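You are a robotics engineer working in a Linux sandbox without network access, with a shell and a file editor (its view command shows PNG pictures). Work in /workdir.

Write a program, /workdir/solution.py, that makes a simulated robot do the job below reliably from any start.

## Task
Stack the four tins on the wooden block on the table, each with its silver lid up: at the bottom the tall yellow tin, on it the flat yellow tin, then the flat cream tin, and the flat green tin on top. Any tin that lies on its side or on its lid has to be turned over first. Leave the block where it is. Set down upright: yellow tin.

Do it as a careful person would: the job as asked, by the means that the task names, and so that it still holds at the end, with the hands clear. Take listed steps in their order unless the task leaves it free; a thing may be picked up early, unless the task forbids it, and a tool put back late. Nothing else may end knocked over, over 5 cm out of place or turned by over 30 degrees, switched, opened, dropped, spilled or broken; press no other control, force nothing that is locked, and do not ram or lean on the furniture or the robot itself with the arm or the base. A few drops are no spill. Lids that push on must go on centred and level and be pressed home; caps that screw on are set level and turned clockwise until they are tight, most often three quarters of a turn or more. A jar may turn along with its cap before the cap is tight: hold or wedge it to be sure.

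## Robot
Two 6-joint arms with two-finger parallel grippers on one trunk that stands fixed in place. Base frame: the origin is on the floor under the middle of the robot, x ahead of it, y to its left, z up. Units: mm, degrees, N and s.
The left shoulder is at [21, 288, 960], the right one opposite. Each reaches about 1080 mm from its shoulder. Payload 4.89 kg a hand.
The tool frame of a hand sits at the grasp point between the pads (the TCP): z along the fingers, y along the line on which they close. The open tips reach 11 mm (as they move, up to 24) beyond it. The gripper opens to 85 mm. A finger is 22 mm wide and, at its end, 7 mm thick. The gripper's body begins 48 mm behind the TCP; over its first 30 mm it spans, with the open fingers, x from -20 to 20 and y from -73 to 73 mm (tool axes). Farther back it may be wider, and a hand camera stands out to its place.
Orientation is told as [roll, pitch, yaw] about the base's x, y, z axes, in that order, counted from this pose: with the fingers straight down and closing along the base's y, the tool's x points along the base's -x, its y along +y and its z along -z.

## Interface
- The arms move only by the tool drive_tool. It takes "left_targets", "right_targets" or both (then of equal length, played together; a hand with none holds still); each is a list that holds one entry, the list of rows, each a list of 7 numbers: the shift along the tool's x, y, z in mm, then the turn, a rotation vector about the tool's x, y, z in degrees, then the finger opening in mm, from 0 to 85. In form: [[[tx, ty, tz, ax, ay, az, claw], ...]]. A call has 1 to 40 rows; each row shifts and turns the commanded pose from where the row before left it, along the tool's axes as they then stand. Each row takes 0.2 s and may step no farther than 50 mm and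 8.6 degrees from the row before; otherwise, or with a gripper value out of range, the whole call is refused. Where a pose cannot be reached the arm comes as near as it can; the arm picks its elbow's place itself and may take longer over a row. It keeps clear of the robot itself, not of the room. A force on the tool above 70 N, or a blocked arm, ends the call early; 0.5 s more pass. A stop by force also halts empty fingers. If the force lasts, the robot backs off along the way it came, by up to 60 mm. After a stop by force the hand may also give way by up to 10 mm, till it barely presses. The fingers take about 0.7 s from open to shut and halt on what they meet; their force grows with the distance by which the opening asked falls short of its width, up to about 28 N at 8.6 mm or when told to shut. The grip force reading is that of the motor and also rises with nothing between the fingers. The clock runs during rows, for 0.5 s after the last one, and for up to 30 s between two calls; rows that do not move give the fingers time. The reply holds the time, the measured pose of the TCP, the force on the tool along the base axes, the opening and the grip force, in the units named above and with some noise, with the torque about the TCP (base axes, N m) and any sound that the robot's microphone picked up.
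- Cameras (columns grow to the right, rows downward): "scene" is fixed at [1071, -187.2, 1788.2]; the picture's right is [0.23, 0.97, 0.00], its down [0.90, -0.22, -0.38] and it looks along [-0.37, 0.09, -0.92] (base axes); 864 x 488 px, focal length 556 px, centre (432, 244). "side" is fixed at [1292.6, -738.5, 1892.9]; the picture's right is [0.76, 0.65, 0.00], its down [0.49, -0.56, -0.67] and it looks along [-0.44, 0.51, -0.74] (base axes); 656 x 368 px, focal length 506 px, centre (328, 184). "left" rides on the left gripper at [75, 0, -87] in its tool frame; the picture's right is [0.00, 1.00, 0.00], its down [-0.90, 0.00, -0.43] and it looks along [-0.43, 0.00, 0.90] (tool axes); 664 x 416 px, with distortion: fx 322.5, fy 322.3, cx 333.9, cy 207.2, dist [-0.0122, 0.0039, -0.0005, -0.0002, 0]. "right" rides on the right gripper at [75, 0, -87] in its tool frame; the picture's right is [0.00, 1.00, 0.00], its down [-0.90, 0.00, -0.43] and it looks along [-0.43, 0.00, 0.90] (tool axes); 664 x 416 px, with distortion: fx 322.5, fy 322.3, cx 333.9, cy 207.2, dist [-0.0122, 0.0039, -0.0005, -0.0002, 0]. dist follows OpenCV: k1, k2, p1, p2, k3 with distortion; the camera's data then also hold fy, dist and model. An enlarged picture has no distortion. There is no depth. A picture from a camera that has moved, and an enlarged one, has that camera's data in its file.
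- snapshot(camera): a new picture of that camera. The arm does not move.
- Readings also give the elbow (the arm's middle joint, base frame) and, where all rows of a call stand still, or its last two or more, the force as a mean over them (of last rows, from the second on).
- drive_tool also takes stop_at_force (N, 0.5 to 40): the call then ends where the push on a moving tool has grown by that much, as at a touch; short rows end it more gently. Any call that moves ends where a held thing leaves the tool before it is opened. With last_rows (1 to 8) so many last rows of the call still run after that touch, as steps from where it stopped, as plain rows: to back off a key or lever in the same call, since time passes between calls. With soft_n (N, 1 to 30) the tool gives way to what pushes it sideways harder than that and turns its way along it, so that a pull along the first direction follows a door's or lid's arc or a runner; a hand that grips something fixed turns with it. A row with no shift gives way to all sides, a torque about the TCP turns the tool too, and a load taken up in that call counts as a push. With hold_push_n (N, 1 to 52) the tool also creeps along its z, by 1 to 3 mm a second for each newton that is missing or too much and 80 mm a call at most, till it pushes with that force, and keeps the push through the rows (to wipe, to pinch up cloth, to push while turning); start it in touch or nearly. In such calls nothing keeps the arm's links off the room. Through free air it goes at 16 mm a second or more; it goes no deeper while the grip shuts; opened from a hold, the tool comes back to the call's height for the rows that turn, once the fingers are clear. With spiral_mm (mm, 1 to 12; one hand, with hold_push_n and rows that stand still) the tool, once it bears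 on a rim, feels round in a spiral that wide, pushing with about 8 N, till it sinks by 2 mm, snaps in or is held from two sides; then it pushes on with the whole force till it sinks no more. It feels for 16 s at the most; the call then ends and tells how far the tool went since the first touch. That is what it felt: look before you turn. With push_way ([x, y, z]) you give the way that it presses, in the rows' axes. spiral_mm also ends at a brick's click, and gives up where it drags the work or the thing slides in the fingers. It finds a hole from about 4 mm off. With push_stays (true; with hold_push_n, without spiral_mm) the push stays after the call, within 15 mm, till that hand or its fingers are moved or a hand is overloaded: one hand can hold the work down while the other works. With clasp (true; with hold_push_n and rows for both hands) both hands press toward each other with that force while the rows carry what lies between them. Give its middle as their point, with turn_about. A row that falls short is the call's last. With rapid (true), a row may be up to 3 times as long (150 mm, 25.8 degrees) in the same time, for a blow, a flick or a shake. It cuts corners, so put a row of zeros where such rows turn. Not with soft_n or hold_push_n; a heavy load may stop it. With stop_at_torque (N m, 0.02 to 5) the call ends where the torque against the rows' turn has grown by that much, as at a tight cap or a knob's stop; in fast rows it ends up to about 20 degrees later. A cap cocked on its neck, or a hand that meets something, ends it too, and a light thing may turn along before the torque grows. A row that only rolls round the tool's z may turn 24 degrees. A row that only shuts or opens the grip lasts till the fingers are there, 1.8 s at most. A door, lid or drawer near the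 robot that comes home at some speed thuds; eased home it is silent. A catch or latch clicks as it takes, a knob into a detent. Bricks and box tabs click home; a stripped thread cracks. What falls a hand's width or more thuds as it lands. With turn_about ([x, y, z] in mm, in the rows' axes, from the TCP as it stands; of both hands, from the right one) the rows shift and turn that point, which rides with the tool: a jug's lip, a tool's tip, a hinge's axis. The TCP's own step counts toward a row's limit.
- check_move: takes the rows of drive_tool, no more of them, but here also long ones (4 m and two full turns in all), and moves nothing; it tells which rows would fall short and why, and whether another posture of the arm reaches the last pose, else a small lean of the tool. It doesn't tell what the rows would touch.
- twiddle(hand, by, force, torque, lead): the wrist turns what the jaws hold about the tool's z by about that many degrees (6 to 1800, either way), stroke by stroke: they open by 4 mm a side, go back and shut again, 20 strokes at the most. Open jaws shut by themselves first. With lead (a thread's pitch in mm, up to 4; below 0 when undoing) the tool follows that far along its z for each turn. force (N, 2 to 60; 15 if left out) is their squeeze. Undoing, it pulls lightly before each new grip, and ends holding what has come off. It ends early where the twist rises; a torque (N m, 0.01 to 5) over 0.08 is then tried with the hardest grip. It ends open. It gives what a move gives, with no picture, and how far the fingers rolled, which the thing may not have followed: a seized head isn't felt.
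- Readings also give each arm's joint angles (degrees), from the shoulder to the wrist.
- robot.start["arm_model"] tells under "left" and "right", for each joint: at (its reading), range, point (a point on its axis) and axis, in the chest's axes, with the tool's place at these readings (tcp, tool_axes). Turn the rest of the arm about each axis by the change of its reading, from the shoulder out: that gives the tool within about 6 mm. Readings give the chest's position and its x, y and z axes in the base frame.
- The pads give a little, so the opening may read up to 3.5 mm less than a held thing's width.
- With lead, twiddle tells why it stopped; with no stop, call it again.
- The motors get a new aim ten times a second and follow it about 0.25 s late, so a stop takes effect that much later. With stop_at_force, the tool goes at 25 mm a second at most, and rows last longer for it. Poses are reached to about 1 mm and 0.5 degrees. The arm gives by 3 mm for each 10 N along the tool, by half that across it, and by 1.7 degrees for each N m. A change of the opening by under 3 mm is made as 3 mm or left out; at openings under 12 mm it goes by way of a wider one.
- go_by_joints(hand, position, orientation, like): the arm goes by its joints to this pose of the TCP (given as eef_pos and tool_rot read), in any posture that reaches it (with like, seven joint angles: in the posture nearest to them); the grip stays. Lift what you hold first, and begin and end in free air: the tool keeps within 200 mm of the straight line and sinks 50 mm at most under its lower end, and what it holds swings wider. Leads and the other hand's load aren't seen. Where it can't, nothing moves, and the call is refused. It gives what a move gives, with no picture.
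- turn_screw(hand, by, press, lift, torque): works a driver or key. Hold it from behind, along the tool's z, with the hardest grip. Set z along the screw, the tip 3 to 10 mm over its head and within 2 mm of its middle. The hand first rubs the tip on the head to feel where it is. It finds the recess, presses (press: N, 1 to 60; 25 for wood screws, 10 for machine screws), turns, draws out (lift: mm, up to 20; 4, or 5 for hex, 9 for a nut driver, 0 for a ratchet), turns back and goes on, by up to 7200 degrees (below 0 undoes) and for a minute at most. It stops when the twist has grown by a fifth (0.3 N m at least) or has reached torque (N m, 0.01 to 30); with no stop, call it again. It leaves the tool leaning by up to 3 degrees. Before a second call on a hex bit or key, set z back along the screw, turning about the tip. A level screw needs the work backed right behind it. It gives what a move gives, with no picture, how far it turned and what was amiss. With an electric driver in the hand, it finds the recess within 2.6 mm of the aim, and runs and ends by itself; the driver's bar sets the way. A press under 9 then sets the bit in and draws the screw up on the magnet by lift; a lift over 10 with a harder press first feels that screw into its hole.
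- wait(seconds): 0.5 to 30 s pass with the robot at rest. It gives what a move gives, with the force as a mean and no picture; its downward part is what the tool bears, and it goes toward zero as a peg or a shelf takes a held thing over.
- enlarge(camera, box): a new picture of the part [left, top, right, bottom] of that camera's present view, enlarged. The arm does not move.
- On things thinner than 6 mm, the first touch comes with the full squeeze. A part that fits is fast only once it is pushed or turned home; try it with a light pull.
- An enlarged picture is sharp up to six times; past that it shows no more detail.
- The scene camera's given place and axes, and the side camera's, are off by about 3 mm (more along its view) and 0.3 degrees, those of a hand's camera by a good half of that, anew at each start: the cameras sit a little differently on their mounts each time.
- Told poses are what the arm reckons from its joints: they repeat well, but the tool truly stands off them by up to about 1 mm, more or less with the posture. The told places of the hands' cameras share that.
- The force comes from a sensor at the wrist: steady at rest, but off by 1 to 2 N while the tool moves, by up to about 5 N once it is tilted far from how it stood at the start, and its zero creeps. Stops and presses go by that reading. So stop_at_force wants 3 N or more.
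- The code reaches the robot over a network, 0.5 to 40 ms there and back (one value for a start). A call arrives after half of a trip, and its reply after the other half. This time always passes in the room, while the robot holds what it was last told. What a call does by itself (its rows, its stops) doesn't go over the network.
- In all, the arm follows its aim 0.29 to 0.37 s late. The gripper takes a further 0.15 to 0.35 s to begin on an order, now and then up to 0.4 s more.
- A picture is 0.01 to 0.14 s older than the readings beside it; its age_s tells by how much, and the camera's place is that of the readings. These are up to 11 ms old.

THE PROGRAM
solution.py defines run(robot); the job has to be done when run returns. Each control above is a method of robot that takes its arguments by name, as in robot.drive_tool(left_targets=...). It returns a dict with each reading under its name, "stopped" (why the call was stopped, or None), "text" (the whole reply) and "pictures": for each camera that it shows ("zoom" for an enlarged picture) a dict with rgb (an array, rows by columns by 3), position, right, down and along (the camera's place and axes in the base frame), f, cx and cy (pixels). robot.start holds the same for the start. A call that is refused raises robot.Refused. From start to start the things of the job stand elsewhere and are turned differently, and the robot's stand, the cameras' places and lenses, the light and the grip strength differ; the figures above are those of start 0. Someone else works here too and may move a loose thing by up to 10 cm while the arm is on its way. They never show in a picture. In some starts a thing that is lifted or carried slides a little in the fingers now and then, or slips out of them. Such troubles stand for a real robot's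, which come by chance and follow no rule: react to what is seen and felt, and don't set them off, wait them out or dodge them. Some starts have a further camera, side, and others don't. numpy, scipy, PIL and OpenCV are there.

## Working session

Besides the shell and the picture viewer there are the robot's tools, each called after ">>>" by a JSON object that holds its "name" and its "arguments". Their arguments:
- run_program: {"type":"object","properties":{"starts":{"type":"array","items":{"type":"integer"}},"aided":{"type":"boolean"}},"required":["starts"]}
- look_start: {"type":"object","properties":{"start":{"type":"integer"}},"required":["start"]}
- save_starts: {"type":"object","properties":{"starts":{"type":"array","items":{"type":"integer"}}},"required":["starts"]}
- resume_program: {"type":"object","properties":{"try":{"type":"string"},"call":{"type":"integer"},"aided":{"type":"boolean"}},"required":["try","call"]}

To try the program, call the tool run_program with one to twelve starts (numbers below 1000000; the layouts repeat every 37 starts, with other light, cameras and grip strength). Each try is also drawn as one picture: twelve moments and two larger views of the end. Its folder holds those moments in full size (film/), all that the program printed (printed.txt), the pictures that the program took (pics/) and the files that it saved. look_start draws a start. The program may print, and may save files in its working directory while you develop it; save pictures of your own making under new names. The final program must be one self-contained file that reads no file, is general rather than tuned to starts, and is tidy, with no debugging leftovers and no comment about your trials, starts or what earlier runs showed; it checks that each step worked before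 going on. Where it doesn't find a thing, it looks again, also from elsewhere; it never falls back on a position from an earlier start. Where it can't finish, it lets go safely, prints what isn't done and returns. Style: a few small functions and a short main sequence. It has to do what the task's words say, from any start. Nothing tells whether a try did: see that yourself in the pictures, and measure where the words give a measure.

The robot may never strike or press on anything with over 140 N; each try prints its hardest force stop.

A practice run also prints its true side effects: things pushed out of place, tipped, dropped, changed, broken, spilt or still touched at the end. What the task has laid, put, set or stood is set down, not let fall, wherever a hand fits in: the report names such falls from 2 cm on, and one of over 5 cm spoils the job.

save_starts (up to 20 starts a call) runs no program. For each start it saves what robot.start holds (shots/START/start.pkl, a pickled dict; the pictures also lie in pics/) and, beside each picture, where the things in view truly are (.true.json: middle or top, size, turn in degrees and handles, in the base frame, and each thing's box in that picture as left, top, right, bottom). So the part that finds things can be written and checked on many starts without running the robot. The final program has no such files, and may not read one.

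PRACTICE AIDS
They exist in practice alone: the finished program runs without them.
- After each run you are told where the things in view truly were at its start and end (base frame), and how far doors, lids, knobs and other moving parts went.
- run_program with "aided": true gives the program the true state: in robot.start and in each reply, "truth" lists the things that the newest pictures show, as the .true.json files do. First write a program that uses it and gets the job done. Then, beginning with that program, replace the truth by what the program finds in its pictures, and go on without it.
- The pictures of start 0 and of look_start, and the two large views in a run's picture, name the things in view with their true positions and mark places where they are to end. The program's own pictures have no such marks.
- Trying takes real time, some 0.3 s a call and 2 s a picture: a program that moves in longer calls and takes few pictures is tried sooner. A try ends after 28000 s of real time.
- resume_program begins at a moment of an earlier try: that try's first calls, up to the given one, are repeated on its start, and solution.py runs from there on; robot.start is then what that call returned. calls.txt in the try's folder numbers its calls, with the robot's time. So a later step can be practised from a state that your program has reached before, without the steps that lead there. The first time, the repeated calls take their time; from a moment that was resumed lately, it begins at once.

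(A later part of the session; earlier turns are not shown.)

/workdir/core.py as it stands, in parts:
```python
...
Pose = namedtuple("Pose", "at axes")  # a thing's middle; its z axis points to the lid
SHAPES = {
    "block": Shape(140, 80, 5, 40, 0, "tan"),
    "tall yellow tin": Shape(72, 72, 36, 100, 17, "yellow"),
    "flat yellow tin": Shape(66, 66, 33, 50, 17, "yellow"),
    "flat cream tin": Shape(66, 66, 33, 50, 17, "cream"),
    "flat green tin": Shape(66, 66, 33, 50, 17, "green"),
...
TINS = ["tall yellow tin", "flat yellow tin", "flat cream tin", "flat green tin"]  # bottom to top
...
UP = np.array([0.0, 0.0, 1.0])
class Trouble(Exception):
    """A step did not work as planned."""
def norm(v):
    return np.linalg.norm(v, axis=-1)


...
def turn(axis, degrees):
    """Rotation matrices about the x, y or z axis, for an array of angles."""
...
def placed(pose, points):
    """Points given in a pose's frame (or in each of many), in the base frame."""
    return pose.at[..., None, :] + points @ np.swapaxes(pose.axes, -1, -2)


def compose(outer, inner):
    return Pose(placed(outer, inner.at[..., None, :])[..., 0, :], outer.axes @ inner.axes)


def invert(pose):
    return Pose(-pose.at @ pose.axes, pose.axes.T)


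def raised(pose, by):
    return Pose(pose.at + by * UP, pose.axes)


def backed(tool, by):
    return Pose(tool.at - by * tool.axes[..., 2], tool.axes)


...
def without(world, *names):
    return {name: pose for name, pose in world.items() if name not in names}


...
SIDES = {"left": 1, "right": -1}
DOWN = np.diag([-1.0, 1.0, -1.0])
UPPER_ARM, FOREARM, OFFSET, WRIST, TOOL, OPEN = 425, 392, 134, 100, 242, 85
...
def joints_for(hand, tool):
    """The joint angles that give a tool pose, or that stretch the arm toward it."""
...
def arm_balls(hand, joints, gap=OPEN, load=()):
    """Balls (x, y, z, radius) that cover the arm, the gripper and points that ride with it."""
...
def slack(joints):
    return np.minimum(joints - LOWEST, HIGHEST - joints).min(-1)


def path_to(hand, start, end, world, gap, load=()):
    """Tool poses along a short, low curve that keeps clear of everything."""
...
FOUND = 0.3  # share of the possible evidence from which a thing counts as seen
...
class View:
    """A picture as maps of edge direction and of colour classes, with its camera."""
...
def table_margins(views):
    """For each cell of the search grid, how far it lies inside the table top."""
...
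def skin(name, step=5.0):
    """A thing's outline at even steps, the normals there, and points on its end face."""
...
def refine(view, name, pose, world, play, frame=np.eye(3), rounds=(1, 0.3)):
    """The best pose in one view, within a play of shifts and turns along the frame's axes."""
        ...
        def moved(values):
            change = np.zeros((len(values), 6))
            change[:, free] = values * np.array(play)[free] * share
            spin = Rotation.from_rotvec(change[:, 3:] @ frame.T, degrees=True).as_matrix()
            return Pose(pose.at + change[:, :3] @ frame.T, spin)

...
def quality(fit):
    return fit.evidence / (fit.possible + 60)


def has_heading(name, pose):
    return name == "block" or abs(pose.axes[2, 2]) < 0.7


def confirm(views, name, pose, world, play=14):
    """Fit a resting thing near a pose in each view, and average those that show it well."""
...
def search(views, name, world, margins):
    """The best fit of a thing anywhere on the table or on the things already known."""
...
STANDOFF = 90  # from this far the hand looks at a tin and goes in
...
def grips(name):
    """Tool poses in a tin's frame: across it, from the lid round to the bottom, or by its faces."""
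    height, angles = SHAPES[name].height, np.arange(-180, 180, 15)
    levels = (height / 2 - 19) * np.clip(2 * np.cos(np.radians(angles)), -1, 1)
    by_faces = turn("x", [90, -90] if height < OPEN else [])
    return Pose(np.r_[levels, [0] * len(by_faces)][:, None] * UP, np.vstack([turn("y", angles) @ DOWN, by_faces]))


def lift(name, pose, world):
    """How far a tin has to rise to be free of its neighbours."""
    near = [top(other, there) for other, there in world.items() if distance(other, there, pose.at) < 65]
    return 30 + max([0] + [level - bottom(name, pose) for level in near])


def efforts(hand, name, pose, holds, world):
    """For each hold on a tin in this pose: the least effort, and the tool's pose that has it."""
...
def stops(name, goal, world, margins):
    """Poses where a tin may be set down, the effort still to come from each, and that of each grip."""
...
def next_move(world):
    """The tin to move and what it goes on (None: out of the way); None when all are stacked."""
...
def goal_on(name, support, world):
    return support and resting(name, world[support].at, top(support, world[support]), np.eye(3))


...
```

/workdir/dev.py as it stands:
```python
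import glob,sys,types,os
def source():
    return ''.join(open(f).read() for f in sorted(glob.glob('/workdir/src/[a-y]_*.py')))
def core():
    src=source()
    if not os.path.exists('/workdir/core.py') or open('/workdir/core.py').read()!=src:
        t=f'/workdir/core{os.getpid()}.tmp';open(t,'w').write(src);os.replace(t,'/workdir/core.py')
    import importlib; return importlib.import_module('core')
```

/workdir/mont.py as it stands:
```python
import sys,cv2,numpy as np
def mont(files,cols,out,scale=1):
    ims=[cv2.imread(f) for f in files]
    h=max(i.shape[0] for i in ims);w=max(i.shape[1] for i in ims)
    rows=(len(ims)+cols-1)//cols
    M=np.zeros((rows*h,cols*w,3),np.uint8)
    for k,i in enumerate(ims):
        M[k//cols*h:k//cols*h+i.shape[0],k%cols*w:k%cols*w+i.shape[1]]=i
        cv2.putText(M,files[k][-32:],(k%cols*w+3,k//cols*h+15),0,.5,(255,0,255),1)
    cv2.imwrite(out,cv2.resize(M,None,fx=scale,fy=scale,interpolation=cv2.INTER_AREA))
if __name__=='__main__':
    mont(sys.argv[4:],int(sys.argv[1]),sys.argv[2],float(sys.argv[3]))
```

```bash
cd /workdir && df -h . | tail -1 && cat > src/e_rig.py <<'E'
# ---------------------------------------------------------------- driving and looking

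Held = namedtuple("Held", "hand name pose")  # the tin's pose in the tool's frame
LOOKOUTS = [(480, 400, 1200, 45, 30), (700, 330, 1230, 75, 15), (560, 200, 1160, 0, 25)]  # x, y, z, yaw, tilt


class Rig:
    """The robot, with what it has last read, what it has seen and what it holds."""

    def __init__(self, robot):
        self.robot, self.readings, self.claws = robot, robot.start, dict.fromkeys(SIDES, OPEN)
        self.world, self.balances, self.margins, self.held = {}, {}, None, None

    def tool(self, hand):
        axes = Rotation.from_euler("xyz", self.readings[f"{hand}_tool_rot"], degrees=True).as_matrix()
        return Pose(np.array(self.readings[f"{hand}_eef_pos"], float), axes @ DOWN)

    def gap(self, hand):
        return self.readings[f"{hand}_finger_gap"]

    def call(self, hand, rows, **guard):
        """Play rows and keep track of a held tin; tells whether the move was stopped."""
        self.readings = self.robot.drive_tool(**{f"{hand}_targets": [np.array(rows, float).tolist()]}, **guard)
        if self.held and self.held.hand == hand:
            name = self.held.name
            self.world[name] = compose(self.tool(hand), self.held.pose)
            if self.gap(hand) < self.claws[hand] + 3:
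                self.held, self.world = None, without(self.world, name)
                raise Trouble(f"the {name} has slipped out of the fingers")
        if any("out of reach" in key for key in self.readings):
            raise Trouble(f"the {hand} hand fell short")
        return bool(self.readings["stopped"])

    def follow(self, hand, poses, **guard):
        """Move through tool poses, one a row; tells whether the move was stopped."""
        now = self.tool(hand)
        at, axes = np.vstack([now.at, poses.at, poses.at[-1]]), np.vstack([[now.axes], poses.axes, poses.axes[-1:]])
        back = np.swapaxes(axes[:-1], 1, 2)
        rows = np.c_[(back @ np.diff(at, axis=0)[..., None])[..., 0],
                     Rotation.from_matrix(back @ axes[1:]).as_rotvec(degrees=True), [self.claws[hand]] * len(back)]
        return any(self.call(hand, rows[first:first + 40], **guard) for first in range(0, len(rows), 40))

    def slide(self, hand, end, step, **guard):
        """Move in a straight line; tells whether the move was stopped."""
        start = self.tool(hand)
        spin = Rotation.from_matrix(end.axes @ start.axes.T).as_rotvec(degrees=True)
        count = int(max(norm(end.at - start.at) / step, norm(spin) / 3)) + 1
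        t = np.arange(1, count + 1)[:, None] / count
        axes = Rotation.from_rotvec(t * spin, degrees=True).as_matrix() @ start.axes
        return self.follow(hand, Pose(start.at + t * (end.at - start.at), axes), **guard)

    def travel(self, hand, end):
        """Go round whatever is in the way, starting and ending gently."""
        world, load, step = self.world, (), 35
        if self.held and self.held.hand == hand:
            world, load, step = without(world, self.held.name), placed(self.held.pose, rims(self.held.name)), 22
        path = path_to(hand, self.tool(hand), end, world, self.gap(hand), load)
        turns = Rotation.from_matrix(np.swapaxes(path.axes[:-1], 1, 2) @ path.axes[1:]).magnitude()
        run = np.cumsum(np.r_[0, np.maximum(norm(np.diff(path.at, axis=0)) / step, np.degrees(turns) / 6)])
        count = int(run[-1]) + 1
        stages = np.convolve(np.r_[0, 0, np.arange(1, count + 1), count, count] / count, [1 / 3] * 3, "valid")
        picks = np.r_[np.searchsorted(run, stages[:-1] * run[-1]), -1]
        if self.follow(hand, Pose(path.at[picks], path.axes[picks])):
            raise Trouble(f"the {hand} arm was stopped on its way")

    def move_fingers(self, hand, *gaps):
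        self.claws[hand] = gaps[-1]
        self.call(hand, [[0] * 6 + [gap] for gap in gaps + gaps[-1:] * 2])

    def view(self, camera):
        picture = self.robot.snapshot(camera=camera)["pictures"][camera]
        balls = np.vstack([arm_balls(hand, joints_for(hand, self.tool(hand)), self.gap(hand)) for hand in SIDES])
        view = View(picture, self.balances.get(camera), balls)
        self.balances[camera] = view.balance
        return view


def rims(name):
    half = SHAPES[name].height / 2
    return np.vstack([skin(name)[0][::3] + level * UP for level in (-half, 0, half)])


def differ(a, b, shift, degrees):
    return norm(a.at - b.at) > shift or a.axes[:, 2] @ b.axes[:, 2] < np.cos(np.radians(degrees))


def park(rig, lookout=LOOKOUTS[0]):
    """Bring both hands out of the way, their cameras facing the table."""
    x, y, z, yaw, tilt = lookout
    for hand, side in SIDES.items():
        pose = Pose(np.array([x, side * y, z], float), turn("z", -side * yaw) @ turn("y", -tilt) @ DOWN)
        if differ(rig.tool(hand), pose, 15, 5):
            rig.travel(hand, pose)


def survey(rig):
    """Bring the known poses up to date with all cameras; gives the things that have moved."""
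    views, before = [rig.view(camera) for camera in rig.robot.start["pictures"]], dict(rig.world)
    if rig.margins is None:
        rig.margins = table_margins(views)
    for name, pose in without(before, rig.held and rig.held.name).items():
        fit = confirm(views, name, pose, before)
        if fit.possible > 100 and (quality(fit) < FOUND + 0.05 or differ(fit.pose, pose, 9, 12)):
            del rig.world[name]
    missing = [name for name in SHAPES if name not in rig.world]
    for name in missing:
        fit = search(views, name, rig.world, rig.margins)
        if quality(fit) > FOUND:
            rig.world[name] = fit.pose
    for name in missing:
        if name in rig.world:
            rig.world[name] = confirm(views, name, rig.world[name], rig.world, 6).pose
    return [name for name in missing if name in rig.world and (name not in before or differ(rig.world[name], before[name], 9, 12))
            or name in before and name not in rig.world]


def look_around(rig):
    """Survey the table, from further places while a tin or the block is missing."""
    for lookout in LOOKOUTS:
        park(rig, lookout)
        survey(rig)
        if all(name in rig.world for name in TINS + ["block"]):
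            break
    park(rig)


def look_closely(rig, view, name):
    """Fit a resting thing in a hand's picture; tells whether it was seen well."""
    pose = rig.world[name]
    fit = refine(view, name, pose, rig.world, (12, 12, 4, 0, 0, 12 * has_heading(name, pose)))
    if quality(fit) > FOUND:
        rig.world[name] = Pose(np.r_[fit.pose.at[:2], pose.at[2]], fit.pose.axes)
    return quality(fit) > FOUND


def check_hold(rig):
    """Measure how the tin sits in the fingers; gives the picture's view."""
    hand, name, pose = rig.held
    view, tool = rig.view(hand), rig.tool(hand)
    fit = refine(view, name, compose(tool, pose), {}, (14, 0, 14, 0, 20, 0), tool.axes, (1, 0.5, 0.2))
    if quality(fit) > FOUND - 0.1:
        rig.held, rig.world[name] = Held(hand, name, compose(invert(tool), fit.pose)), fit.pose
    return view


E
cat > src/f_main.py <<'E'
# ---------------------------------------------------------------- the steps

def pick_up(rig, name, onward):
    """Take a tin with the hand and grip that suit its whole way best."""
    holds, rest = grips(name), without(rig.world, name)
    totals = onward + [efforts(hand, name, rig.world[name], holds, rest)[0] for hand in SIDES]
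    if totals.min() > 100:
        raise Trouble(f"there is no way to take the {name} where it has to go")
    side, grip = np.unravel_index(totals.argmin(), totals.shape)
    hand = list(SIDES)[side]
    tools = efforts(hand, name, rig.world[name], holds, rest)[1]
    hold = compose(invert(rig.world[name]), Pose(tools.at[grip], tools.axes[grip]))
    for _ in range(3):
        expected = rig.world[name]
        rig.travel(hand, backed(compose(expected, hold), STANDOFF))
        if not look_closely(rig, rig.view(hand), name):
            raise Trouble(f"the {name} is no longer where it was")
        if not differ(rig.world[name], expected, 8, 8):
            break
    tool = compose(rig.world[name], hold)
    width = SHAPES[name].height if abs(hold.axes[2, 1]) > 0.7 else SHAPES[name].width
    rig.slide(hand, backed(tool, 65), 8)
    if rig.slide(hand, tool, 5, stop_at_force=5):
        raise Trouble(f"the fingers met something on the way to the {name}")
    rig.move_fingers(hand, width + 8, width + 4, width, width - 5, width - 12, width - 12)
    if abs(rig.gap(hand) - width + 1) > 5:
        raise Trouble(f"the fingers missed the {name}")
    rig.held = Held(hand, name, invert(hold))
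    rig.slide(hand, raised(rig.tool(hand), lift(name, rig.world[name], rest)), 8)


def carry(rig, support):
    """Bring the held tin over its support, or over a free spot; gives its pose-to-be."""
    for _ in range(5):
        hand, name, pose = rig.held
        rest, hold = without(rig.world, name), invert(pose)
        goal = goal_on(name, support, rest) if support in rest else None
        poses, to_come, _ = stops(name, goal, rest, rig.margins)
        options = [efforts(hand, name, stop, Pose(hold.at[None], hold.axes[None]), rest) for stop in poses]
        totals = to_come + [effort[0] for effort, _ in options]
        if not np.isfinite(totals).any():
            raise Trouble(f"there is nowhere to set down the {name}")
        target, tools = poses[totals.argmin()], options[totals.argmin()][1]
        rig.travel(hand, raised(Pose(tools.at[0], tools.axes[0]), lift(name, target, rest)))
        view = check_hold(rig)
        if survey(rig) or differ(rig.held.pose, pose, 12, 12):
            continue
        if target is not goal:
            return target
        look_closely(rig, view, support)
        return goal_on(name, support, rig.world)
    raise Trouble("things keep moving")


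def set_down(rig, target):
    """Lower the held tin till it touches, and let go once it sits as it should."""
    hand, name, _ = rig.held
    for _ in range(4):
        tin, tool = rig.world[name], rig.tool(hand)
        fix = Rotation.align_vectors(target.axes[:, 2], tin.axes[:, 2])[0].as_matrix()
        aim = Pose(target.at + fix @ (tool.at - tin.at), fix @ tool.axes)
        rig.slide(hand, raised(aim, 22), 6)
        touched = (rig.slide(hand, raised(aim, 7), 3, stop_at_force=4)
                   or rig.slide(hand, raised(aim, -9), 1, stop_at_force=4))
        check_hold(rig)
        if touched and not differ(rig.world[name], target, 7, 5):
            return let_go(rig, hand, Pose(np.r_[rig.world[name].at[:2], target.at[2]], target.axes))
        rig.slide(hand, raised(rig.tool(hand), 22), 6)
        check_hold(rig)
    raise Trouble(f"the {name} does not come to rest where it should")


def let_go(rig, hand, pose=None):
    """Open the fingers and draw the hand back along them."""
    if rig.held and pose:
        rig.world[rig.held.name] = pose
    rig.held = None
    rig.move_fingers(hand, *np.linspace(rig.gap(hand), OPEN, 4))
    ways = backed(rig.tool(hand), np.arange(0, STANDOFF + 1, 10)[:, None])
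    able = np.logical_and.accumulate(slack(joints_for(hand, ways)) > -1)
    rig.slide(hand, Pose(ways.at[max(able.sum() - 1, 0)], ways.axes), 10)


def recover(rig):
    """After a step that failed: put down what is held, and free the hands."""
    try:
        if rig.held:
            set_down(rig, carry(rig, None))
    except Trouble as trouble:
        print(f"Setting the tin down right here: {trouble}.")
        if rig.held:
            rig.slide(rig.held.hand, raised(rig.tool(rig.held.hand), -400), 3, stop_at_force=4)
    for hand in SIDES:
        if rig.claws[hand] < OPEN or rig.tool(hand).at[2] < 1100:
            let_go(rig, hand)
    rig.readings = rig.robot.wait(seconds=2)


def move_next_tin(rig):
    """Make one move; tells whether the stack was already complete."""
    look_around(rig)
    move = next_move(rig.world)
    if move:
        name, support = move
        pick_up(rig, name, stops(name, goal_on(name, support, rig.world), without(rig.world, name), rig.margins)[2])
        set_down(rig, carry(rig, support))
    return move is None


def run(robot):
    rig, failed = Rig(robot), False
    for _ in range(20):
        try:
            if failed:
                recover(rig)
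            failed = False
            if move_next_tin(rig):
                print("The four tins are stacked on the block.")
                return
        except (Trouble, robot.Refused) as trouble:
            print(f"Trying again: {trouble}.")
            failed = True
    print("Not done.")
E
cat > src/z_debug.py <<'E'


# ======== development wrapper
import pickle, time, traceback
np.set_printoptions(precision=1, suppress=True, linewidth=200)
_NAMES={'flints tin':'tall yellow tin','thyme tin':'flat yellow tin','sage tin':'flat cream tin','mint tin':'flat green tin','spoon rest block':'block','salt shaker':'shaker'}
class _Spy:
    def __init__(s,r): s.r=r;s.start=r.start;s.Refused=r.Refused;s.n=0;s.truth={};s.log=[];s.rig=None;s.t=0
    def __getattr__(s,k):
        f=getattr(s.r,k)
        def g(**kw):
            out=f(**kw);s.n+=1;s.t=out.get('time_s',s.t)
            for t in out.get('truth') or []:
                if t['name'] in _NAMES: s.truth[_NAMES[t['name']]]=t
            if k=='snapshot':
                c=kw['camera'];r=s.rig
                s.log.append(dict(n=s.n,cam=c,pic={a:b for a,b in out['pictures'][c].items() if a!='rgb'},truth=out.get('truth'),
                    world={a:tuple(b) for a,b in r.world.items()},held=r.held and (r.held[0],r.held[1],tuple(r.held[2])),balance=r.balances.get(c),
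                    readings={a:b for a,b in r.readings.items() if a not in('pictures','arm_model','text','truth')},where=[f.name for f in traceback.extract_stack()][-6:-1]))
            elif out.get('stopped') or any('reach' in a or 'sound' in a for a in out):
                h='left' if 'left_targets' in kw else 'right'
                print(f'    call {s.n} t={s.t}',out.get('stopped'),{a:b for a,b in out.items() if 'reach' in a or 'sound' in a},out[h+'_eef_pos'],out[h+'_wrist_force'],out[h+'_finger_gap'])
            return out
        return g
def _err(rig,n):
    if n not in rig.world: return f'{n}: LOST'
    p=rig.world[n];t=rig.robot.truth.get(n);sh=n if ' ' not in n else n.split()[0][0]+n.split()[1][:3]
    if not t: return f'{sh}{p.at.round()}'+('' if p.axes[2,2]>.99 else f'{p.axes[:,2]}')
    return f'{sh} err{p.at-t["centre"]} tilt {np.degrees(np.arccos(min(1,abs(p.axes[2,2])))):.0f}/{t["tilt"]}'
def _wrap(name,after):
    f=globals()[name]
    def g(rig,*a):
        rig.robot.rig=rig;t=time.process_time();n=rig.robot.n
        out=f(rig,*a);print(f'[{n}-{rig.robot.n} t={rig.robot.t} cpu {time.process_time()-t:.0f}] {name}',after(rig,out,*a));return out
    globals()[name]=g
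_q=[]
def _spyfit(name):
    f=globals()[name]
    def g(*a,**k):
        out=f(*a,**k);_q.append((name,a[1],out));return out
    globals()[name]=g
for _n in('refine','confirm','search'):_spyfit(_n)
def _qs(kind):
    o=' '.join(f'{n.split()[-2][:3] if " " in n else n[:3]}{"*" if k=="search" else ""}:{quality(f):.2f}/{f.possible:.0f}' for k,n,f in _q if k in kind);_q.clear();return o
def _surveyq():
    first=[];seen=set()
    for k,n,f in _q:
        if k=='search' or k=='confirm' and n not in seen: first.append((k,n,f))
        if k=='confirm': seen.add(n)
    _q[:]=first;return _qs(('confirm','search'))
_wrap('survey',lambda r,o:f'moved={o} {_surveyq()}\n      '+' | '.join(_err(r,n) for n in SHAPES))
_wrap('look_closely',lambda r,o,v,n:f'{o} {_qs(("refine",))} {_err(r,n)}')
_wrap('check_hold',lambda r,o:f'{_qs(("refine",))} in tool {r.held.pose.at} e={np.degrees(np.arctan2(r.held.pose.axes[0,2],-r.held.pose.axes[2,2])):.1f} gap {r.gap(r.held.hand)} {_err(r,r.held.name)}')
_wrap('pick_up',lambda r,o,n,w:f'{n} {r.held.hand} e={np.degrees(np.arctan2(r.held.pose.axes[0,2],-r.held.pose.axes[2,2])):.0f} gap {r.gap(r.held.hand)} F {r.readings[r.held.hand+"_wrist_force"]} q {joints_for(r.held.hand,r.tool(r.held.hand)).round()}')
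_wrap('carry',lambda r,o,s:f'{s} -> {o.at} {o.axes[:,2]} q {joints_for(r.held.hand,r.tool(r.held.hand)).round()}')
_wrap('set_down',lambda r,o,t:'')
_wrap('recover',lambda r,o:'')
_run=run
def run(robot):
    spy=_Spy(robot);t=time.time()
    try:_run(spy)
    finally:
        pickle.dump(spy.log,open('log.pkl','wb'));print('real',round(time.time()-t),'cpu',round(time.process_time()),'robot',spy.t,'calls',spy.n)
E
cat > build.py <<'E'
import sys,dev
s=dev.source().rstrip()+'\n'
if 'final' not in sys.argv: s+=open('src/z_debug.py').read()
open('solution.py','w').write(s);compile(s,'solution.py','exec');print(len(s.splitlines()),'lines')
E
python3 build.py; python3 - <<'E'
import dev;dev.core()
from core import *
for x,y,z,yaw,tilt in LOOKOUTS:
    print(joints_for('left',Pose(np.array([x,y,z],float),turn('z',-yaw)@turn('y',-tilt)@DOWN)).round())
E
```

```text
/dev/vda        252G  2.0G   80G   3% /
898 lines
[-34. -24. 107.  89.  61. -78.]
[-10.  18.  58.  77.  75. -84.]
[ 12.  -6. 103. 121.  95.  11.]
```

>>> {"name": "run_program", "arguments": {"starts": [1], "aided": true}}

```text
start 1: the program ran to its end; ended at 309 s after 202 calls; force stops 0; side effects: mint tin was dropped, not set down; picture: runs/007_start1/film.png
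truly, at the start (base frame, mm): flints tin middle [964.0, 251.0, 810.0], turned 157.0 degrees; spoon rest block middle [881.0, -85.0, 780.0], turned 112.0 degrees; thyme tin middle [852.0, -244.0, 785.0], turned 58.0 degrees; sage tin middle [920.0, 199.0, 793.0], turned 158.0 degrees; mint tin middle [984.0, 313.0, 793.0], turned 157.0 degrees
truly, at the end (base frame, mm): flints tin middle [879.0, -83.0, 850.0], turned 83.0 degrees; spoon rest block middle [881.0, -85.0, 780.0], turned 112.0 degrees; thyme tin middle [880.0, -84.0, 925.0], turned 96.0 degrees; sage tin middle [881.0, -81.0, 975.0], turned -74.0 degrees; mint tin middle [1270.0, -187.0, 785.0], turned -7.0 degrees
truly, parts that move: table leaf turns from 0 (shut) to 88 (open) degrees: -0 at the start, -0 to -0 on the way, -0 at the end
0/0 | fgre err[-3.2  0.4 -0. ] tilt 0/180 | shaker err[ 2.6 -0.4  0. ] tilt 0/0
Trying again: there is no way to take the flat green tin where it has to go.
[177-178 t=293.1 cpu 0] recover 
[178-182 t=293.1 cpu 1] survey moved=[] blo:0.64/3907 yel:0.64/3082 cre:0.65/2496 sha:0.49/2159 yel:0.60/1599 gre:0.66/1834
      block err[-0.1  0.8  0. ] tilt 0/0 | tyel err[ 0.7 -0.5  0. ] tilt 0/0 | fyel err[-0.2  0.6  0. ] tilt 0/0 | fcre err[-1.1 -1.8  0. ] tilt 0/0 | fgre err[-3.2  0.4 -0. ] tilt 0/180 | shaker err[ 2.6 -0.4  0. ] tilt 0/0
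Trying again: there is no way to take the flat green tin where it has to go.
[182-183 t=297.0 cpu 0] recover 
[183-187 t=297.0 cpu 1] survey moved=[] blo:0.65/3921 yel:0.64/3085 cre:0.65/2496 sha:0.49/2159 yel:0.60/1596 gre:0.66/1834
      block err[-0.1  0.8  0. ] tilt 0/0 | tyel err[ 0.7 -0.5  0. ] tilt 0/0 | fyel err[-0.2  0.6  0. ] tilt 0/0 | fcre err[-1.1 -1.8  0. ] tilt 0/0 | fgre err[-3.2  0.4 -0. ] tilt 0/180 | shaker err[ 2.6 -0.4  0. ] tilt 0/0
Trying again: there is no way to take the flat green tin where it has to go.
[187-188 t=300.9 cpu 0] recover 
[188-192 t=300.9 cpu 1] survey moved=[] blo:0.64/3922 yel:0.64/3085 cre:0.65/2496 sha:0.49/2159 yel:0.60/1596 gre:0.66/1839
      block err[-0.1  0.8  0. ] tilt 0/0 | tyel err[ 0.7 -0.5  0. ] tilt 0/0 | fyel err[-0.2  0.6  0. ] tilt 0/0 | fcre err[-1.1 -1.8  0. ] tilt 0/0 | fgre err[-3.2  0.4 -0. ] tilt 0/180 | shaker err[ 2.6 -0.4  0. ] tilt 0/0
Trying again: there is no way to take the flat green tin where it has to go.
[192-193 t=304.7 cpu 0] recover 
[193-197 t=304.7 cpu 1] survey moved=[] blo:0.64/3918 yel:0.64/3082 cre:0.65/2496 sha:0.49/2160 yel:0.60/1596 gre:0.66/1839
      block err[-0.1  0.8  0. ] tilt 0/0 | tyel err[ 0.7 -0.5  0. ] tilt 0/0 | fyel err[-0.2  0.6  0. ] tilt 0/0 | fcre err[-1.1 -1.8  0. ] tilt 0/0 | fgre err[-3.2  0.4 -0. ] tilt 0/180 | shaker err[ 2.6 -0.4  0. ] tilt 0/0
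Trying again: there is no way to take the flat green tin where it has to go.
[197-198 t=308.6 cpu 0] recover 
[198-202 t=308.6 cpu 1] survey moved=[] blo:0.64/3906 yel:0.64/3077 cre:0.65/2496 sha:0.49/2159 yel:0.61/1603 gre:0.66/1839
      block err[-0.1  0.8  0. ] tilt 0/0 | tyel err[ 0.7 -0.5  0. ] tilt 0/0 | fyel err[-0.2  0.6  0. ] tilt 0/0 | fcre err[-1.1 -1.8  0. ] tilt 0/0 | fgre err[-3.2  0.4 -0. ] tilt 0/180 | shaker err[ 2.6 -0.4  0. ] tilt 0/0
Trying again: there is no way to take the flat green tin where it has to go.
Not done.
real 639 cpu 62 robot 308.6 calls 202
```

```bash
cd /workdir && cut -c1-260 runs/007_start1/printed.txt | head -75
```

```text
[2-6 t=7.5 cpu 11] survey moved=['block', 'tall yellow tin', 'flat yellow tin', 'flat cream tin', 'flat green tin', 'shaker'] blo:0.72/5098 blo*:0.72/5098 yel:0.50/3854 yel*:0.50/3854 yel:0.65/2561 yel*:0.65/2561 cre:0.61/1985 cre*:0.61/1985 gre:0.68/1918 gre*
      block err[ 0.  -2.6  0. ] tilt 0/0 | tyel err[ 0.2 -0.8 -0. ] tilt 0/0 | fyel err[-1.  -2.1 -0. ] tilt 0/0 | fcre err[-0.3 -1.8  0. ] tilt 90/88 | fgre err[ 1.  -0.2 -0. ] tilt 90/88 | shaker[1137.  180.  840.]
[8-8 t=23.9 cpu 0] look_closely True yel:0.60/676 tyel err[ 2.2  2.3 -0. ] tilt 0/0
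[6-12 t=35.5 cpu 0] pick_up tall yellow tin left e=-30 gap 71.7 F [0.6, -1.6, -3.4] q [  8.  59.  40. 119. 113.  49.]
[13-14 t=41.3 cpu 0] check_hold yel:0.67/766 in tool [17.4 -0.  28.7] e=-29.9 gap 71.7 tyel err[ 0.9 -1.1 -2.7] tilt 0/1
[14-18 t=41.3 cpu 1] survey moved=[] blo:0.61/3682 yel:0.66/2128 cre:0.62/1591 gre:0.66/1712 sha:0.54/1155
      block err[ 0.  -2.6  0. ] tilt 0/0 | tyel err[ 0.9 -1.1 -2.7] tilt 0/1 | fyel err[-1.  -2.1 -0. ] tilt 0/0 | fcre err[-0.3 -1.8  0. ] tilt 90/88 | fgre err[ 1.  -0.2 -0. ] tilt 90/88 | shaker err[ 2.6 -0.4  0. ] tilt 0/0
[18-18 t=41.3 cpu 0] look_closely True blo:0.61/508 block err[-0.1  0.8  0. ] tilt 0/0
[12-18 t=41.3 cpu 2] carry block -> [880.9 -84.2 850. ] [0. 0. 1.] q [ 23.  60.  44. 135.  87.  -6.]
    call 21 t=48.7 stopped in row 14 (left hand): the force on the tool changed by as much as was asked; the commanded pose now lies on the row's line, as far along as the tool got {} [881.1, -84.9, 881.5] [1.3, 0.6, -0.2] 71.7
[21-22 t=48.7 cpu 0] check_hold yel:0.69/766 in tool [17.7 -0.  28.7] e=-30.0 gap 71.7 tyel err[ 1.2 -1.4 -2.2] tilt 0/0
[18-24 t=54.0 cpu 0] set_down 
[25-29 t=59.3 cpu 1] survey moved=[] blo:0.64/3912 yel:0.67/3949 yel:0.65/2206 cre:0.60/2374 gre:0.68/2388 sha:0.48/2643
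      block err[-0.1  0.8  0. ] tilt 0/0 | tyel err[ 1.2 -1.4  0. ] tilt 0/0 | fyel err[-1.  -2.1 -0. ] tilt 0/0 | fcre err[-0.3 -1.8  0. ] tilt 90/88 | fgre err[ 1.  -0.2 -0. ] tilt 90/88 | shaker err[ 2.6 -0.4  0. ] tilt 0/0
[31-31 t=65.4 cpu 0] look_closely True yel:0.73/583 fyel err[-0.6 -0.6 -0. ] tilt 0/0
[29-35 t=75.5 cpu 0] pick_up flat yellow tin right e=-15 gap 65.7 F [0.1, 0.3, -1.3] q [  3.  48.  76. 139.  91.   3.]
    call 36 t=78.5 stopped in row 8 (right hand): the held thing left the tool; the commanded pose is now the measured one {} [856.5, -197.1, 936.8] [0.4, 0.5, -0.1] 54.3
Trying again: the flat yellow tin has slipped out of the fingers.
[36-39 t=86.6 cpu 0] recover 
[40-44 t=90.6 cpu 3] survey moved=['flat yellow tin'] blo:0.65/3915 yel:0.67/3948 cre:0.60/2369 gre:0.68/2388 sha:0.48/2643 yel:0.63/2204 yel*:0.63/2204
      block err[-0.1  0.8  0. ] tilt 0/0 | tyel err[ 1.2 -1.4  0. ] tilt 0/0 | fyel err[-1.2 -4.1 -0. ] tilt 0/0 | fcre err[-0.3 -1.8  0. ] tilt 90/88 | fgre err[ 1.  -0.2 -0. ] tilt 90/88 | shaker err[ 2.6 -0.4  0. ] tilt 0/0
[46-46 t=99.1 cpu 0] look_closely True yel:0.59/582 fyel err[-0.7 -0.6 -0. ] tilt 0/0
[44-50 t=109.8 cpu 0] pick_up flat yellow tin right e=-15 gap 65.7 F [-0.3, -0.1, -1.9] q [  9.  56.  52. 117. 102.  53.]
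[51-52 t=114.7 cpu 0] check_hold yel:0.58/546 in tool [ 3.8  0.  14.4] e=-11.0 gap 65.1 fyel err[ 1.   0.1 -1.7] tilt 4/3
[52-56 t=114.7 cpu 1] survey moved=[] blo:0.67/3577 yel:0.58/3081 cre:0.62/2366 gre:0.69/2171 sha:0.50/1785
      block err[-0.1  0.8  0. ] tilt 0/0 | tyel err[ 1.2 -1.4  0. ] tilt 0/0 | fyel err[ 1.   0.1 -1.7] tilt 4/3 | fcre err[-0.3 -1.8  0. ] tilt 90/88 | fgre err[ 1.  -0.2 -0. ] tilt 90/88 | shaker err[ 2.6 -0.4  0. ] tilt 0/0
[56-56 t=114.7 cpu 0] look_closely True yel:0.68/548 tyel err[ 0.7 -0.5  0. ] tilt 0/0
[50-56 t=114.7 cpu 2] carry tall yellow tin -> [879.7 -83.5 925. ] [0. 0. 1.] q [ 13.  51.  47. 113.  90.  -2.]
    call 59 t=121.9 stopped in row 12 (right hand): the force on the tool changed by as much as was asked; the commanded pose now lies on the row's line, as far along as the tool got {} [881.3, -83.5, 939.7] [-0.2, 0.3, 1.1] 65.1
[59-60 t=121.9 cpu 0] check_hold yel:0.59/547 in tool [ 3.1  0.  15.1] e=-10.9 gap 65.1 fyel err[ 1.1  0.5 -2.7] tilt 0/3
[56-62 t=127.1 cpu 0] set_down 
[63-67 t=131.8 cpu 1] survey moved=[] blo:0.64/3924 yel:0.65/3056 cre:0.60/2367 gre:0.68/2388 sha:0.49/2479 yel:0.59/2522
      block err[-0.1  0.8  0. ] tilt 0/0 | tyel err[ 0.7 -0.5  0. ] tilt 0/0 | fyel err[1.1 0.5 0. ] tilt 0/0 | fcre err[-0.3 -1.8  0. ] tilt 90/88 | fgre err[ 1.  -0.2 -0. ] tilt 90/88 | shaker err[ 2.6 -0.4  0. ] tilt 0/0
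[69-69 t=138.6 cpu 0] look_closely True cre:0.55/564 fcre err[-0.3  2.4  0. ] tilt 90/88
[67-73 t=149.2 cpu 0] pick_up flat cream tin left e=-45 gap 63.6 F [-0.5, -2.5, -2.5] q [  17.   69.   41.  117.  135. -100.]
[74-75 t=156.2 cpu 0] check_hold cre:0.53/494 in tool [-11.5   0.   19.6] e=-40.4 gap 63.3 fcre err[ 0.6 -0.9 -1.8] tilt 5/2
[75-79 t=156.2 cpu 1] survey moved=[] blo:0.65/2990 yel:0.62/2192 gre:0.68/1893 sha:0.51/1612 yel:0.57/2077
      block err[-0.1  0.8  0. ] tilt 0/0 | tyel err[ 0.7 -0.5  0. ] tilt 0/0 | fyel err[1.1 0.5 0. ] tilt 0/0 | fcre err[ 0.6 -0.9 -1.8] tilt 5/2 | fgre err[ 1.  -0.2 -0. ] tilt 90/88 | shaker err[ 2.6 -0.4  0. ] tilt 0/0
[80-81 t=160.0 cpu 0] check_hold cre:0.52/487 in tool [-12.    0.   20.4] e=-40.2 gap 63.3 fcre err[ 1.8 -0.4 -2.1] tilt 0/3
[81-85 t=160.0 cpu 1] survey moved=[] blo:0.66/3103 yel:0.60/2522 gre:0.68/1885 sha:0.51/1373 yel:0.58/2258
      block err[-0.1  0.8  0. ] tilt 0/0 | tyel err[ 0.7 -0.5  0. ] tilt 0/0 | fyel err[1.1 0.5 0. ] tilt 0/0 | fcre err[ 1.8 -0.4 -2.1] tilt 0/3 | fgre err[ 1.  -0.2 -0. ] tilt 90/88 | shaker err[ 2.6 -0.4  0. ] tilt 0/0
[85-85 t=160.0 cpu 0] look_closely True yel:0.68/502 fyel err[-0.2  0.6  0. ] tilt 0/0
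[73-85 t=160.0 cpu 4] carry flat yellow tin -> [879.8 -83.4 975. ] [0. 0. 1.] q [ 22.  49.  57. 146.  85.  -6.]
    call 88 t=167.4 stopped in row 13 (left hand): the force on the tool changed by as much as was asked; the commanded pose now lies on the row's line, as far along as the tool got {} [860.9, -71.9, 981.9] [1.6, -0.4, 1.2] 63.3
[88-89 t=167.4 cpu 0] check_hold cre:0.52/492 in tool [-11.9  -0.   19.8] e=-39.9 gap 63.3 fcre err[ 0.9 -0.8 -1.4] tilt 1/3
[85-91 t=173.3 cpu 0] set_down 
[92-96 t=178.2 cpu 1] survey moved=[] blo:0.64/3908 yel:0.64/3087 cre:0.66/2496 gre:0.69/2480 sha:0.49/2179 yel:0.61/1603
      block err[-0.1  0.8  0. ] tilt 0/0 | tyel err[ 0.7 -0.5  0. ] tilt 0/0 | fyel err[-0.2  0.6  0. ] tilt 0/0 | fcre err[ 1.9 -0.8  0. ] tilt 0/0 | fgre err[ 1.  -0.2 -0. ] tilt 90/88 | shaker err[ 2.6 -0.4  0. ] tilt 0/0
[98-98 t=185.0 cpu 0] look_closely True gre:0.65/600 fgre err[ 1.2  0.2 -0. ] tilt 90/88
    call 102 t=195.1 stopped in row 5 (left hand): the held thing left the tool; the commanded pose is now the measured one {} [985.8, 313.2, 824.2] [0.5, -0.3, 1.8] 55.5
Trying again: the flat green tin has slipped out of the fingers.
[102-105 t=202.8 cpu 0] recover 
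[106-110 t=208.4 cpu 4] survey moved=['flat green tin'] blo:0.64/3910 yel:0.64/3084 cre:0.66/2496 sha:0.49/2155 yel:0.61/1600 gre:0.69/2413 gre*:0.69/2413
      block err[-0.1  0.8  0. ] tilt 0/0 | tyel err[ 0.7 -0.5  0. ] tilt 0/0 | fyel err[-0.2  0.6  0. ] tilt 0/0 | fcre err[ 1.9 -0.8  0. ] tilt 0/0 | fgre err[ 0.7 -1.3 -0. ] tilt 90/88 | shaker err[ 2.6 -0.4  0. ] tilt 0/0
[112-112 t=218.1 cpu 0] look_closely True gre:0.65/601 fgre err[ 1.4  0.7 -0. ] tilt 90/88
[110-116 t=228.9 cpu 0] pick_up flat green tin left e=-90 gap 60.3 F [0.3, -0.7, 0.0] q [ -3.  68.  35. 117.  85.  70.]
[117-118 t=235.7 cpu 0] check_hold gre:0.40/585 in tool [-11.4   0.   23.2] e=-81.8 gap 57.9 fgre err[-10.1   3.6 -10.8] tilt 8/7
[118-122 t=235.7 cpu 1] survey moved=[] blo:0.65/3022 yel:0.61/2192 cre:0.63/1741 sha:0.50/1355 yel:0.55/1318
      block err[-0.1  0.8  0. ] tilt 0/0 | tyel err[ 0.7 -0.5  0. ] tilt 0/0 | fyel err[-0.2  0.6  0. ] tilt 0/0 | fcre err[ 1.9 -0.8  0. ] tilt 0/0 | fgre err[-10.1   3.6 -10.8] tilt 8/7 | shaker err[ 2.6 -0.4  0. ] tilt 0/0
[123-124 t=239.3 cpu 0] check_hold gre:0.53/603 in tool [-19.6   0.   33.9] e=-93.9 gap 57.9 fgre err[-0.7 -1.2 -2.2] tilt 12/14
[124-128 t=239.3 cpu 1] survey moved=[] blo:0.64/3042 yel:0.61/2219 cre:0.61/2004 sha:0.49/1394 yel:0.55/1346
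      block err[-0.1  0.8  0. ] tilt 0/0 | tyel err[ 0.7 -0.5  0. ] tilt 0/0 | fyel err[-0.2  0.6  0. ] tilt 0/0 | fcre err[ 1.9 -0.8  0. ] tilt 0/0 | fgre err[-0.7 -1.2 -2.2] tilt 12/14 | shaker err[ 2.6 -0.4  0. ] tilt 0/0
    call 129 t=242.9 stopped in row 6 (left hand): the held thing left the tool; the commanded pose is now the measured one {} [848.8, -74.4, 1033.8] [2.2, -0.4, -0.2] 51.6
Trying again: the flat green tin has slipped out of the fingers.
[129-132 t=250.6 cpu 0] recover 
[133-137 t=255.9 cpu 3] survey moved=['flat green tin'] blo:0.65/3913 yel:0.64/3082 cre:0.65/2496 sha:0.49/2159 yel:0.60/1599 gre:0.66/1831 gre*:0.66/1831
      block err[-0.1  0.8  0. ] tilt 0/0 | tyel err[ 0.7 -0.5  0. ] tilt 0/0 | fyel err[-0.2  0.6  0. ] tilt 0/0 | fcre err[-1.1 -1.8  0. ] tilt 0/0 | fgre err[-3.2  0.4 -0. ] tilt 0/180 | shaker err[ 2.6 -0.4  0. ] tilt 0/0
Trying again: there is no way to take the flat green tin where it has to go.
[137-138 t=261.9 cpu 0] recover 
[138-142 t=261.9 cpu 1] survey moved=[] blo:0.65/3913 yel:0.64/3077 cre:0.65/2496 sha:0.49/2159 yel:0.60/1596 gre:0.66/1834
      block err[-0.1  0.8  0. ] tilt 0/0 | tyel err[ 0.7 -0.5  0. ] tilt 0/0 | fyel err[-0.2  0.6  0. ] tilt 0/0 | fcre err[-1.1 -1.8  0. ] tilt 0/0 | fgre err[-3.2  0.4 -0. ] tilt 0/180 | shaker err[ 2.6 -0.4  0. ] tilt 0/0
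Trying again: there is no way to take the flat green tin where it has to go.
[142-143 t=265.7 cpu 0] recover 
[143-147 t=265.7 cpu 1] survey moved=[] blo:0.65/3907 yel:0.64/3084 cre:0.65/2496 sha:0.49/2160 yel:0.60/1599 gre:0.66/1834
      block err[-0.1  0.8  0. ] tilt 0/0 | tyel err[ 0.7 -0.5  0. ] tilt 0/0 | fyel err[-0.2  0.6  0. ] tilt 0/0 | fcre err[-1.1 -1.8  0. ] tilt 0/0 | fgre err[-3.2  0.4 -0. ] tilt 0/180 | shaker err[ 2.6 -0.4  0. ] tilt 0/0
```

View /workdir/runs/007_start1/film.png

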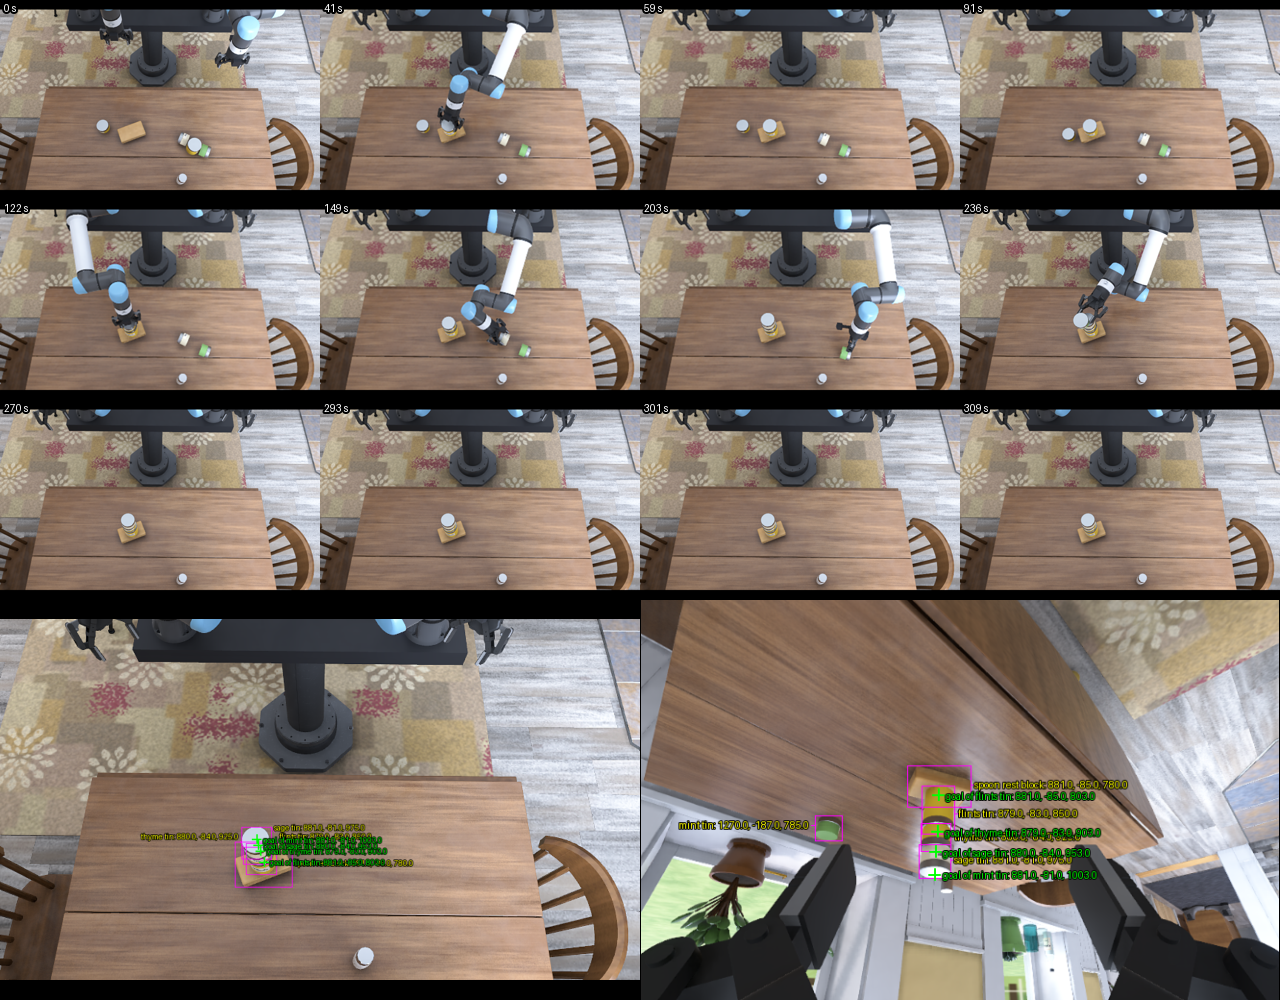

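```bash
cd /workdir && sed -n '30,37p;46,52p;69,76p;98,103p;112,118p;123,130p' runs/007_start1/calls.txt | cut -c1-420; ls runs/007_start1/pics | grep png | tr '\n' ' ' | cut -c1-900; cd runs/007_start1/pics; python3 /workdir/mont.py 3 /workdir/v/a.png 0.9 008_*.png 014_*.png 031_*.png 052_*.png 069_*.png 075_*.png 098_*.png 118_*.png 124_*.png
```

```text
30 65.4 s drive_tool
31 65.4 s snapshot
32 67.2 s drive_tool
33 70.9 s drive_tool
34 73.8 s drive_tool
35 75.5 s drive_tool
36 78.5 s drive_tool
37 81.2 s drive_tool
46 99.1 s snapshot
47 100.7 s drive_tool
48 104.4 s drive_tool
49 107.1 s drive_tool
50 109.8 s drive_tool
51 114.7 s drive_tool
52 114.8 s snapshot
69 138.6 s snapshot
70 140.5 s drive_tool
71 143.9 s drive_tool
72 146.8 s drive_tool
73 149.2 s drive_tool
74 156.2 s drive_tool
75 156.2 s snapshot
76 156.4 s snapshot
98 185.0 s snapshot
99 186.6 s drive_tool
100 190.3 s drive_tool
101 193.4 s drive_tool
102 195.1 s drive_tool
103 197.6 s drive_tool
112 218.1 s snapshot
113 220.0 s drive_tool
114 223.4 s drive_tool
115 227.0 s drive_tool
116 228.9 s drive_tool
117 235.7 s drive_tool
118 235.8 s snapshot
123 239.3 s drive_tool
124 239.3 s snapshot
125 239.4 s snapshot
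126 239.6 s snapshot
127 239.7 s snapshot
128 239.8 s snapshot
129 242.9 s drive_tool
130 245.4 s drive_tool
000_left.png 000_right.png 000_scene.png 000_side.png 004_scene.png 005_right.png 006_left.png 007_side.png 010_left.png 019_left.png 020_scene.png 021_right.png 022_left.png 023_side.png 028_left.png 034_scene.png 035_right.png 036_left.png 037_side.png 040_right.png 054_scene.png 055_right.png 056_left.png 057_side.png 060_right.png 068_right.png 069_scene.png 070_right.png 071_left.png 072_side.png 077_right.png 082_scene.png 083_right.png 084_left.png 085_side.png 087_left.png 095_left.png 096_scene.png 097_right.png 098_left.png 099_side.png 101_left.png 102_scene.png 103_right.png 104_left.png 105_side.png 109_left.png 114_scene.png 115_right.png 116_left.png 117_side.png 119_left.png 130_scene.png 131_right.png 132_left.png 133_side.png 135_left.png 143_left.png 144_scene.png 145_right.png 146_left.png 147_side.png 149_left.png 150_scene.png 151_right.png 152_left.png 153_side.png[ WARN:0@0.005] global loadsave.cpp:275 findDecoder imread_('008_*.png'): can't open/read file: check file path/integrity
[ WARN:0@0.005] global loadsave.cpp:275 findDecoder imread_('014_*.png'): can't open/read file: check file path/integrity
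[ WARN:0@0.005] global loadsave.cpp:275 findDecoder imread_('031_*.png'): can't open/read file: check file path/integrity
[ WARN:0@0.005] global loadsave.cpp:275 findDecoder imread_('052_*.png'): can't open/read file: check file path/integrity
[ WARN:0@0.017] global loadsave.cpp:275 findDecoder imread_('075_*.png'): can't open/read file: check file path/integrity
[ WARN:0@0.024] global loadsave.cpp:275 findDecoder imread_('118_*.png'): can't open/read file: check file path/integrity
[ WARN:0@0.024] global loadsave.cpp:275 findDecoder imread_('124_*.png'): can't open/read file: check file path/integrity
Traceback (most recent call last):
  File "/workdir/mont.py", line 12, in <module>
    mont(sys.argv[4:],int(sys.argv[1]),sys.argv[2],float(sys.argv[3]))
    ~~~~^^^^^^^^^^^^^^^^^^^^^^^^^^^^^^^^^^^^^^^^^^^^^^^^^^^^^^^^^^^^^^
  File "/workdir/mont.py", line 4, in mont
    h=max(i.shape[0] for i in ims);w=max(i.shape[1] for i in ims)
  File "/workdir/mont.py", line 4, in <genexpr>
    h=max(i.shape[0] for i in ims);w=max(i.shape[1] for i in ims)
          ^^^^^^^
AttributeError: 'NoneType' object has no attribute 'shape'
```

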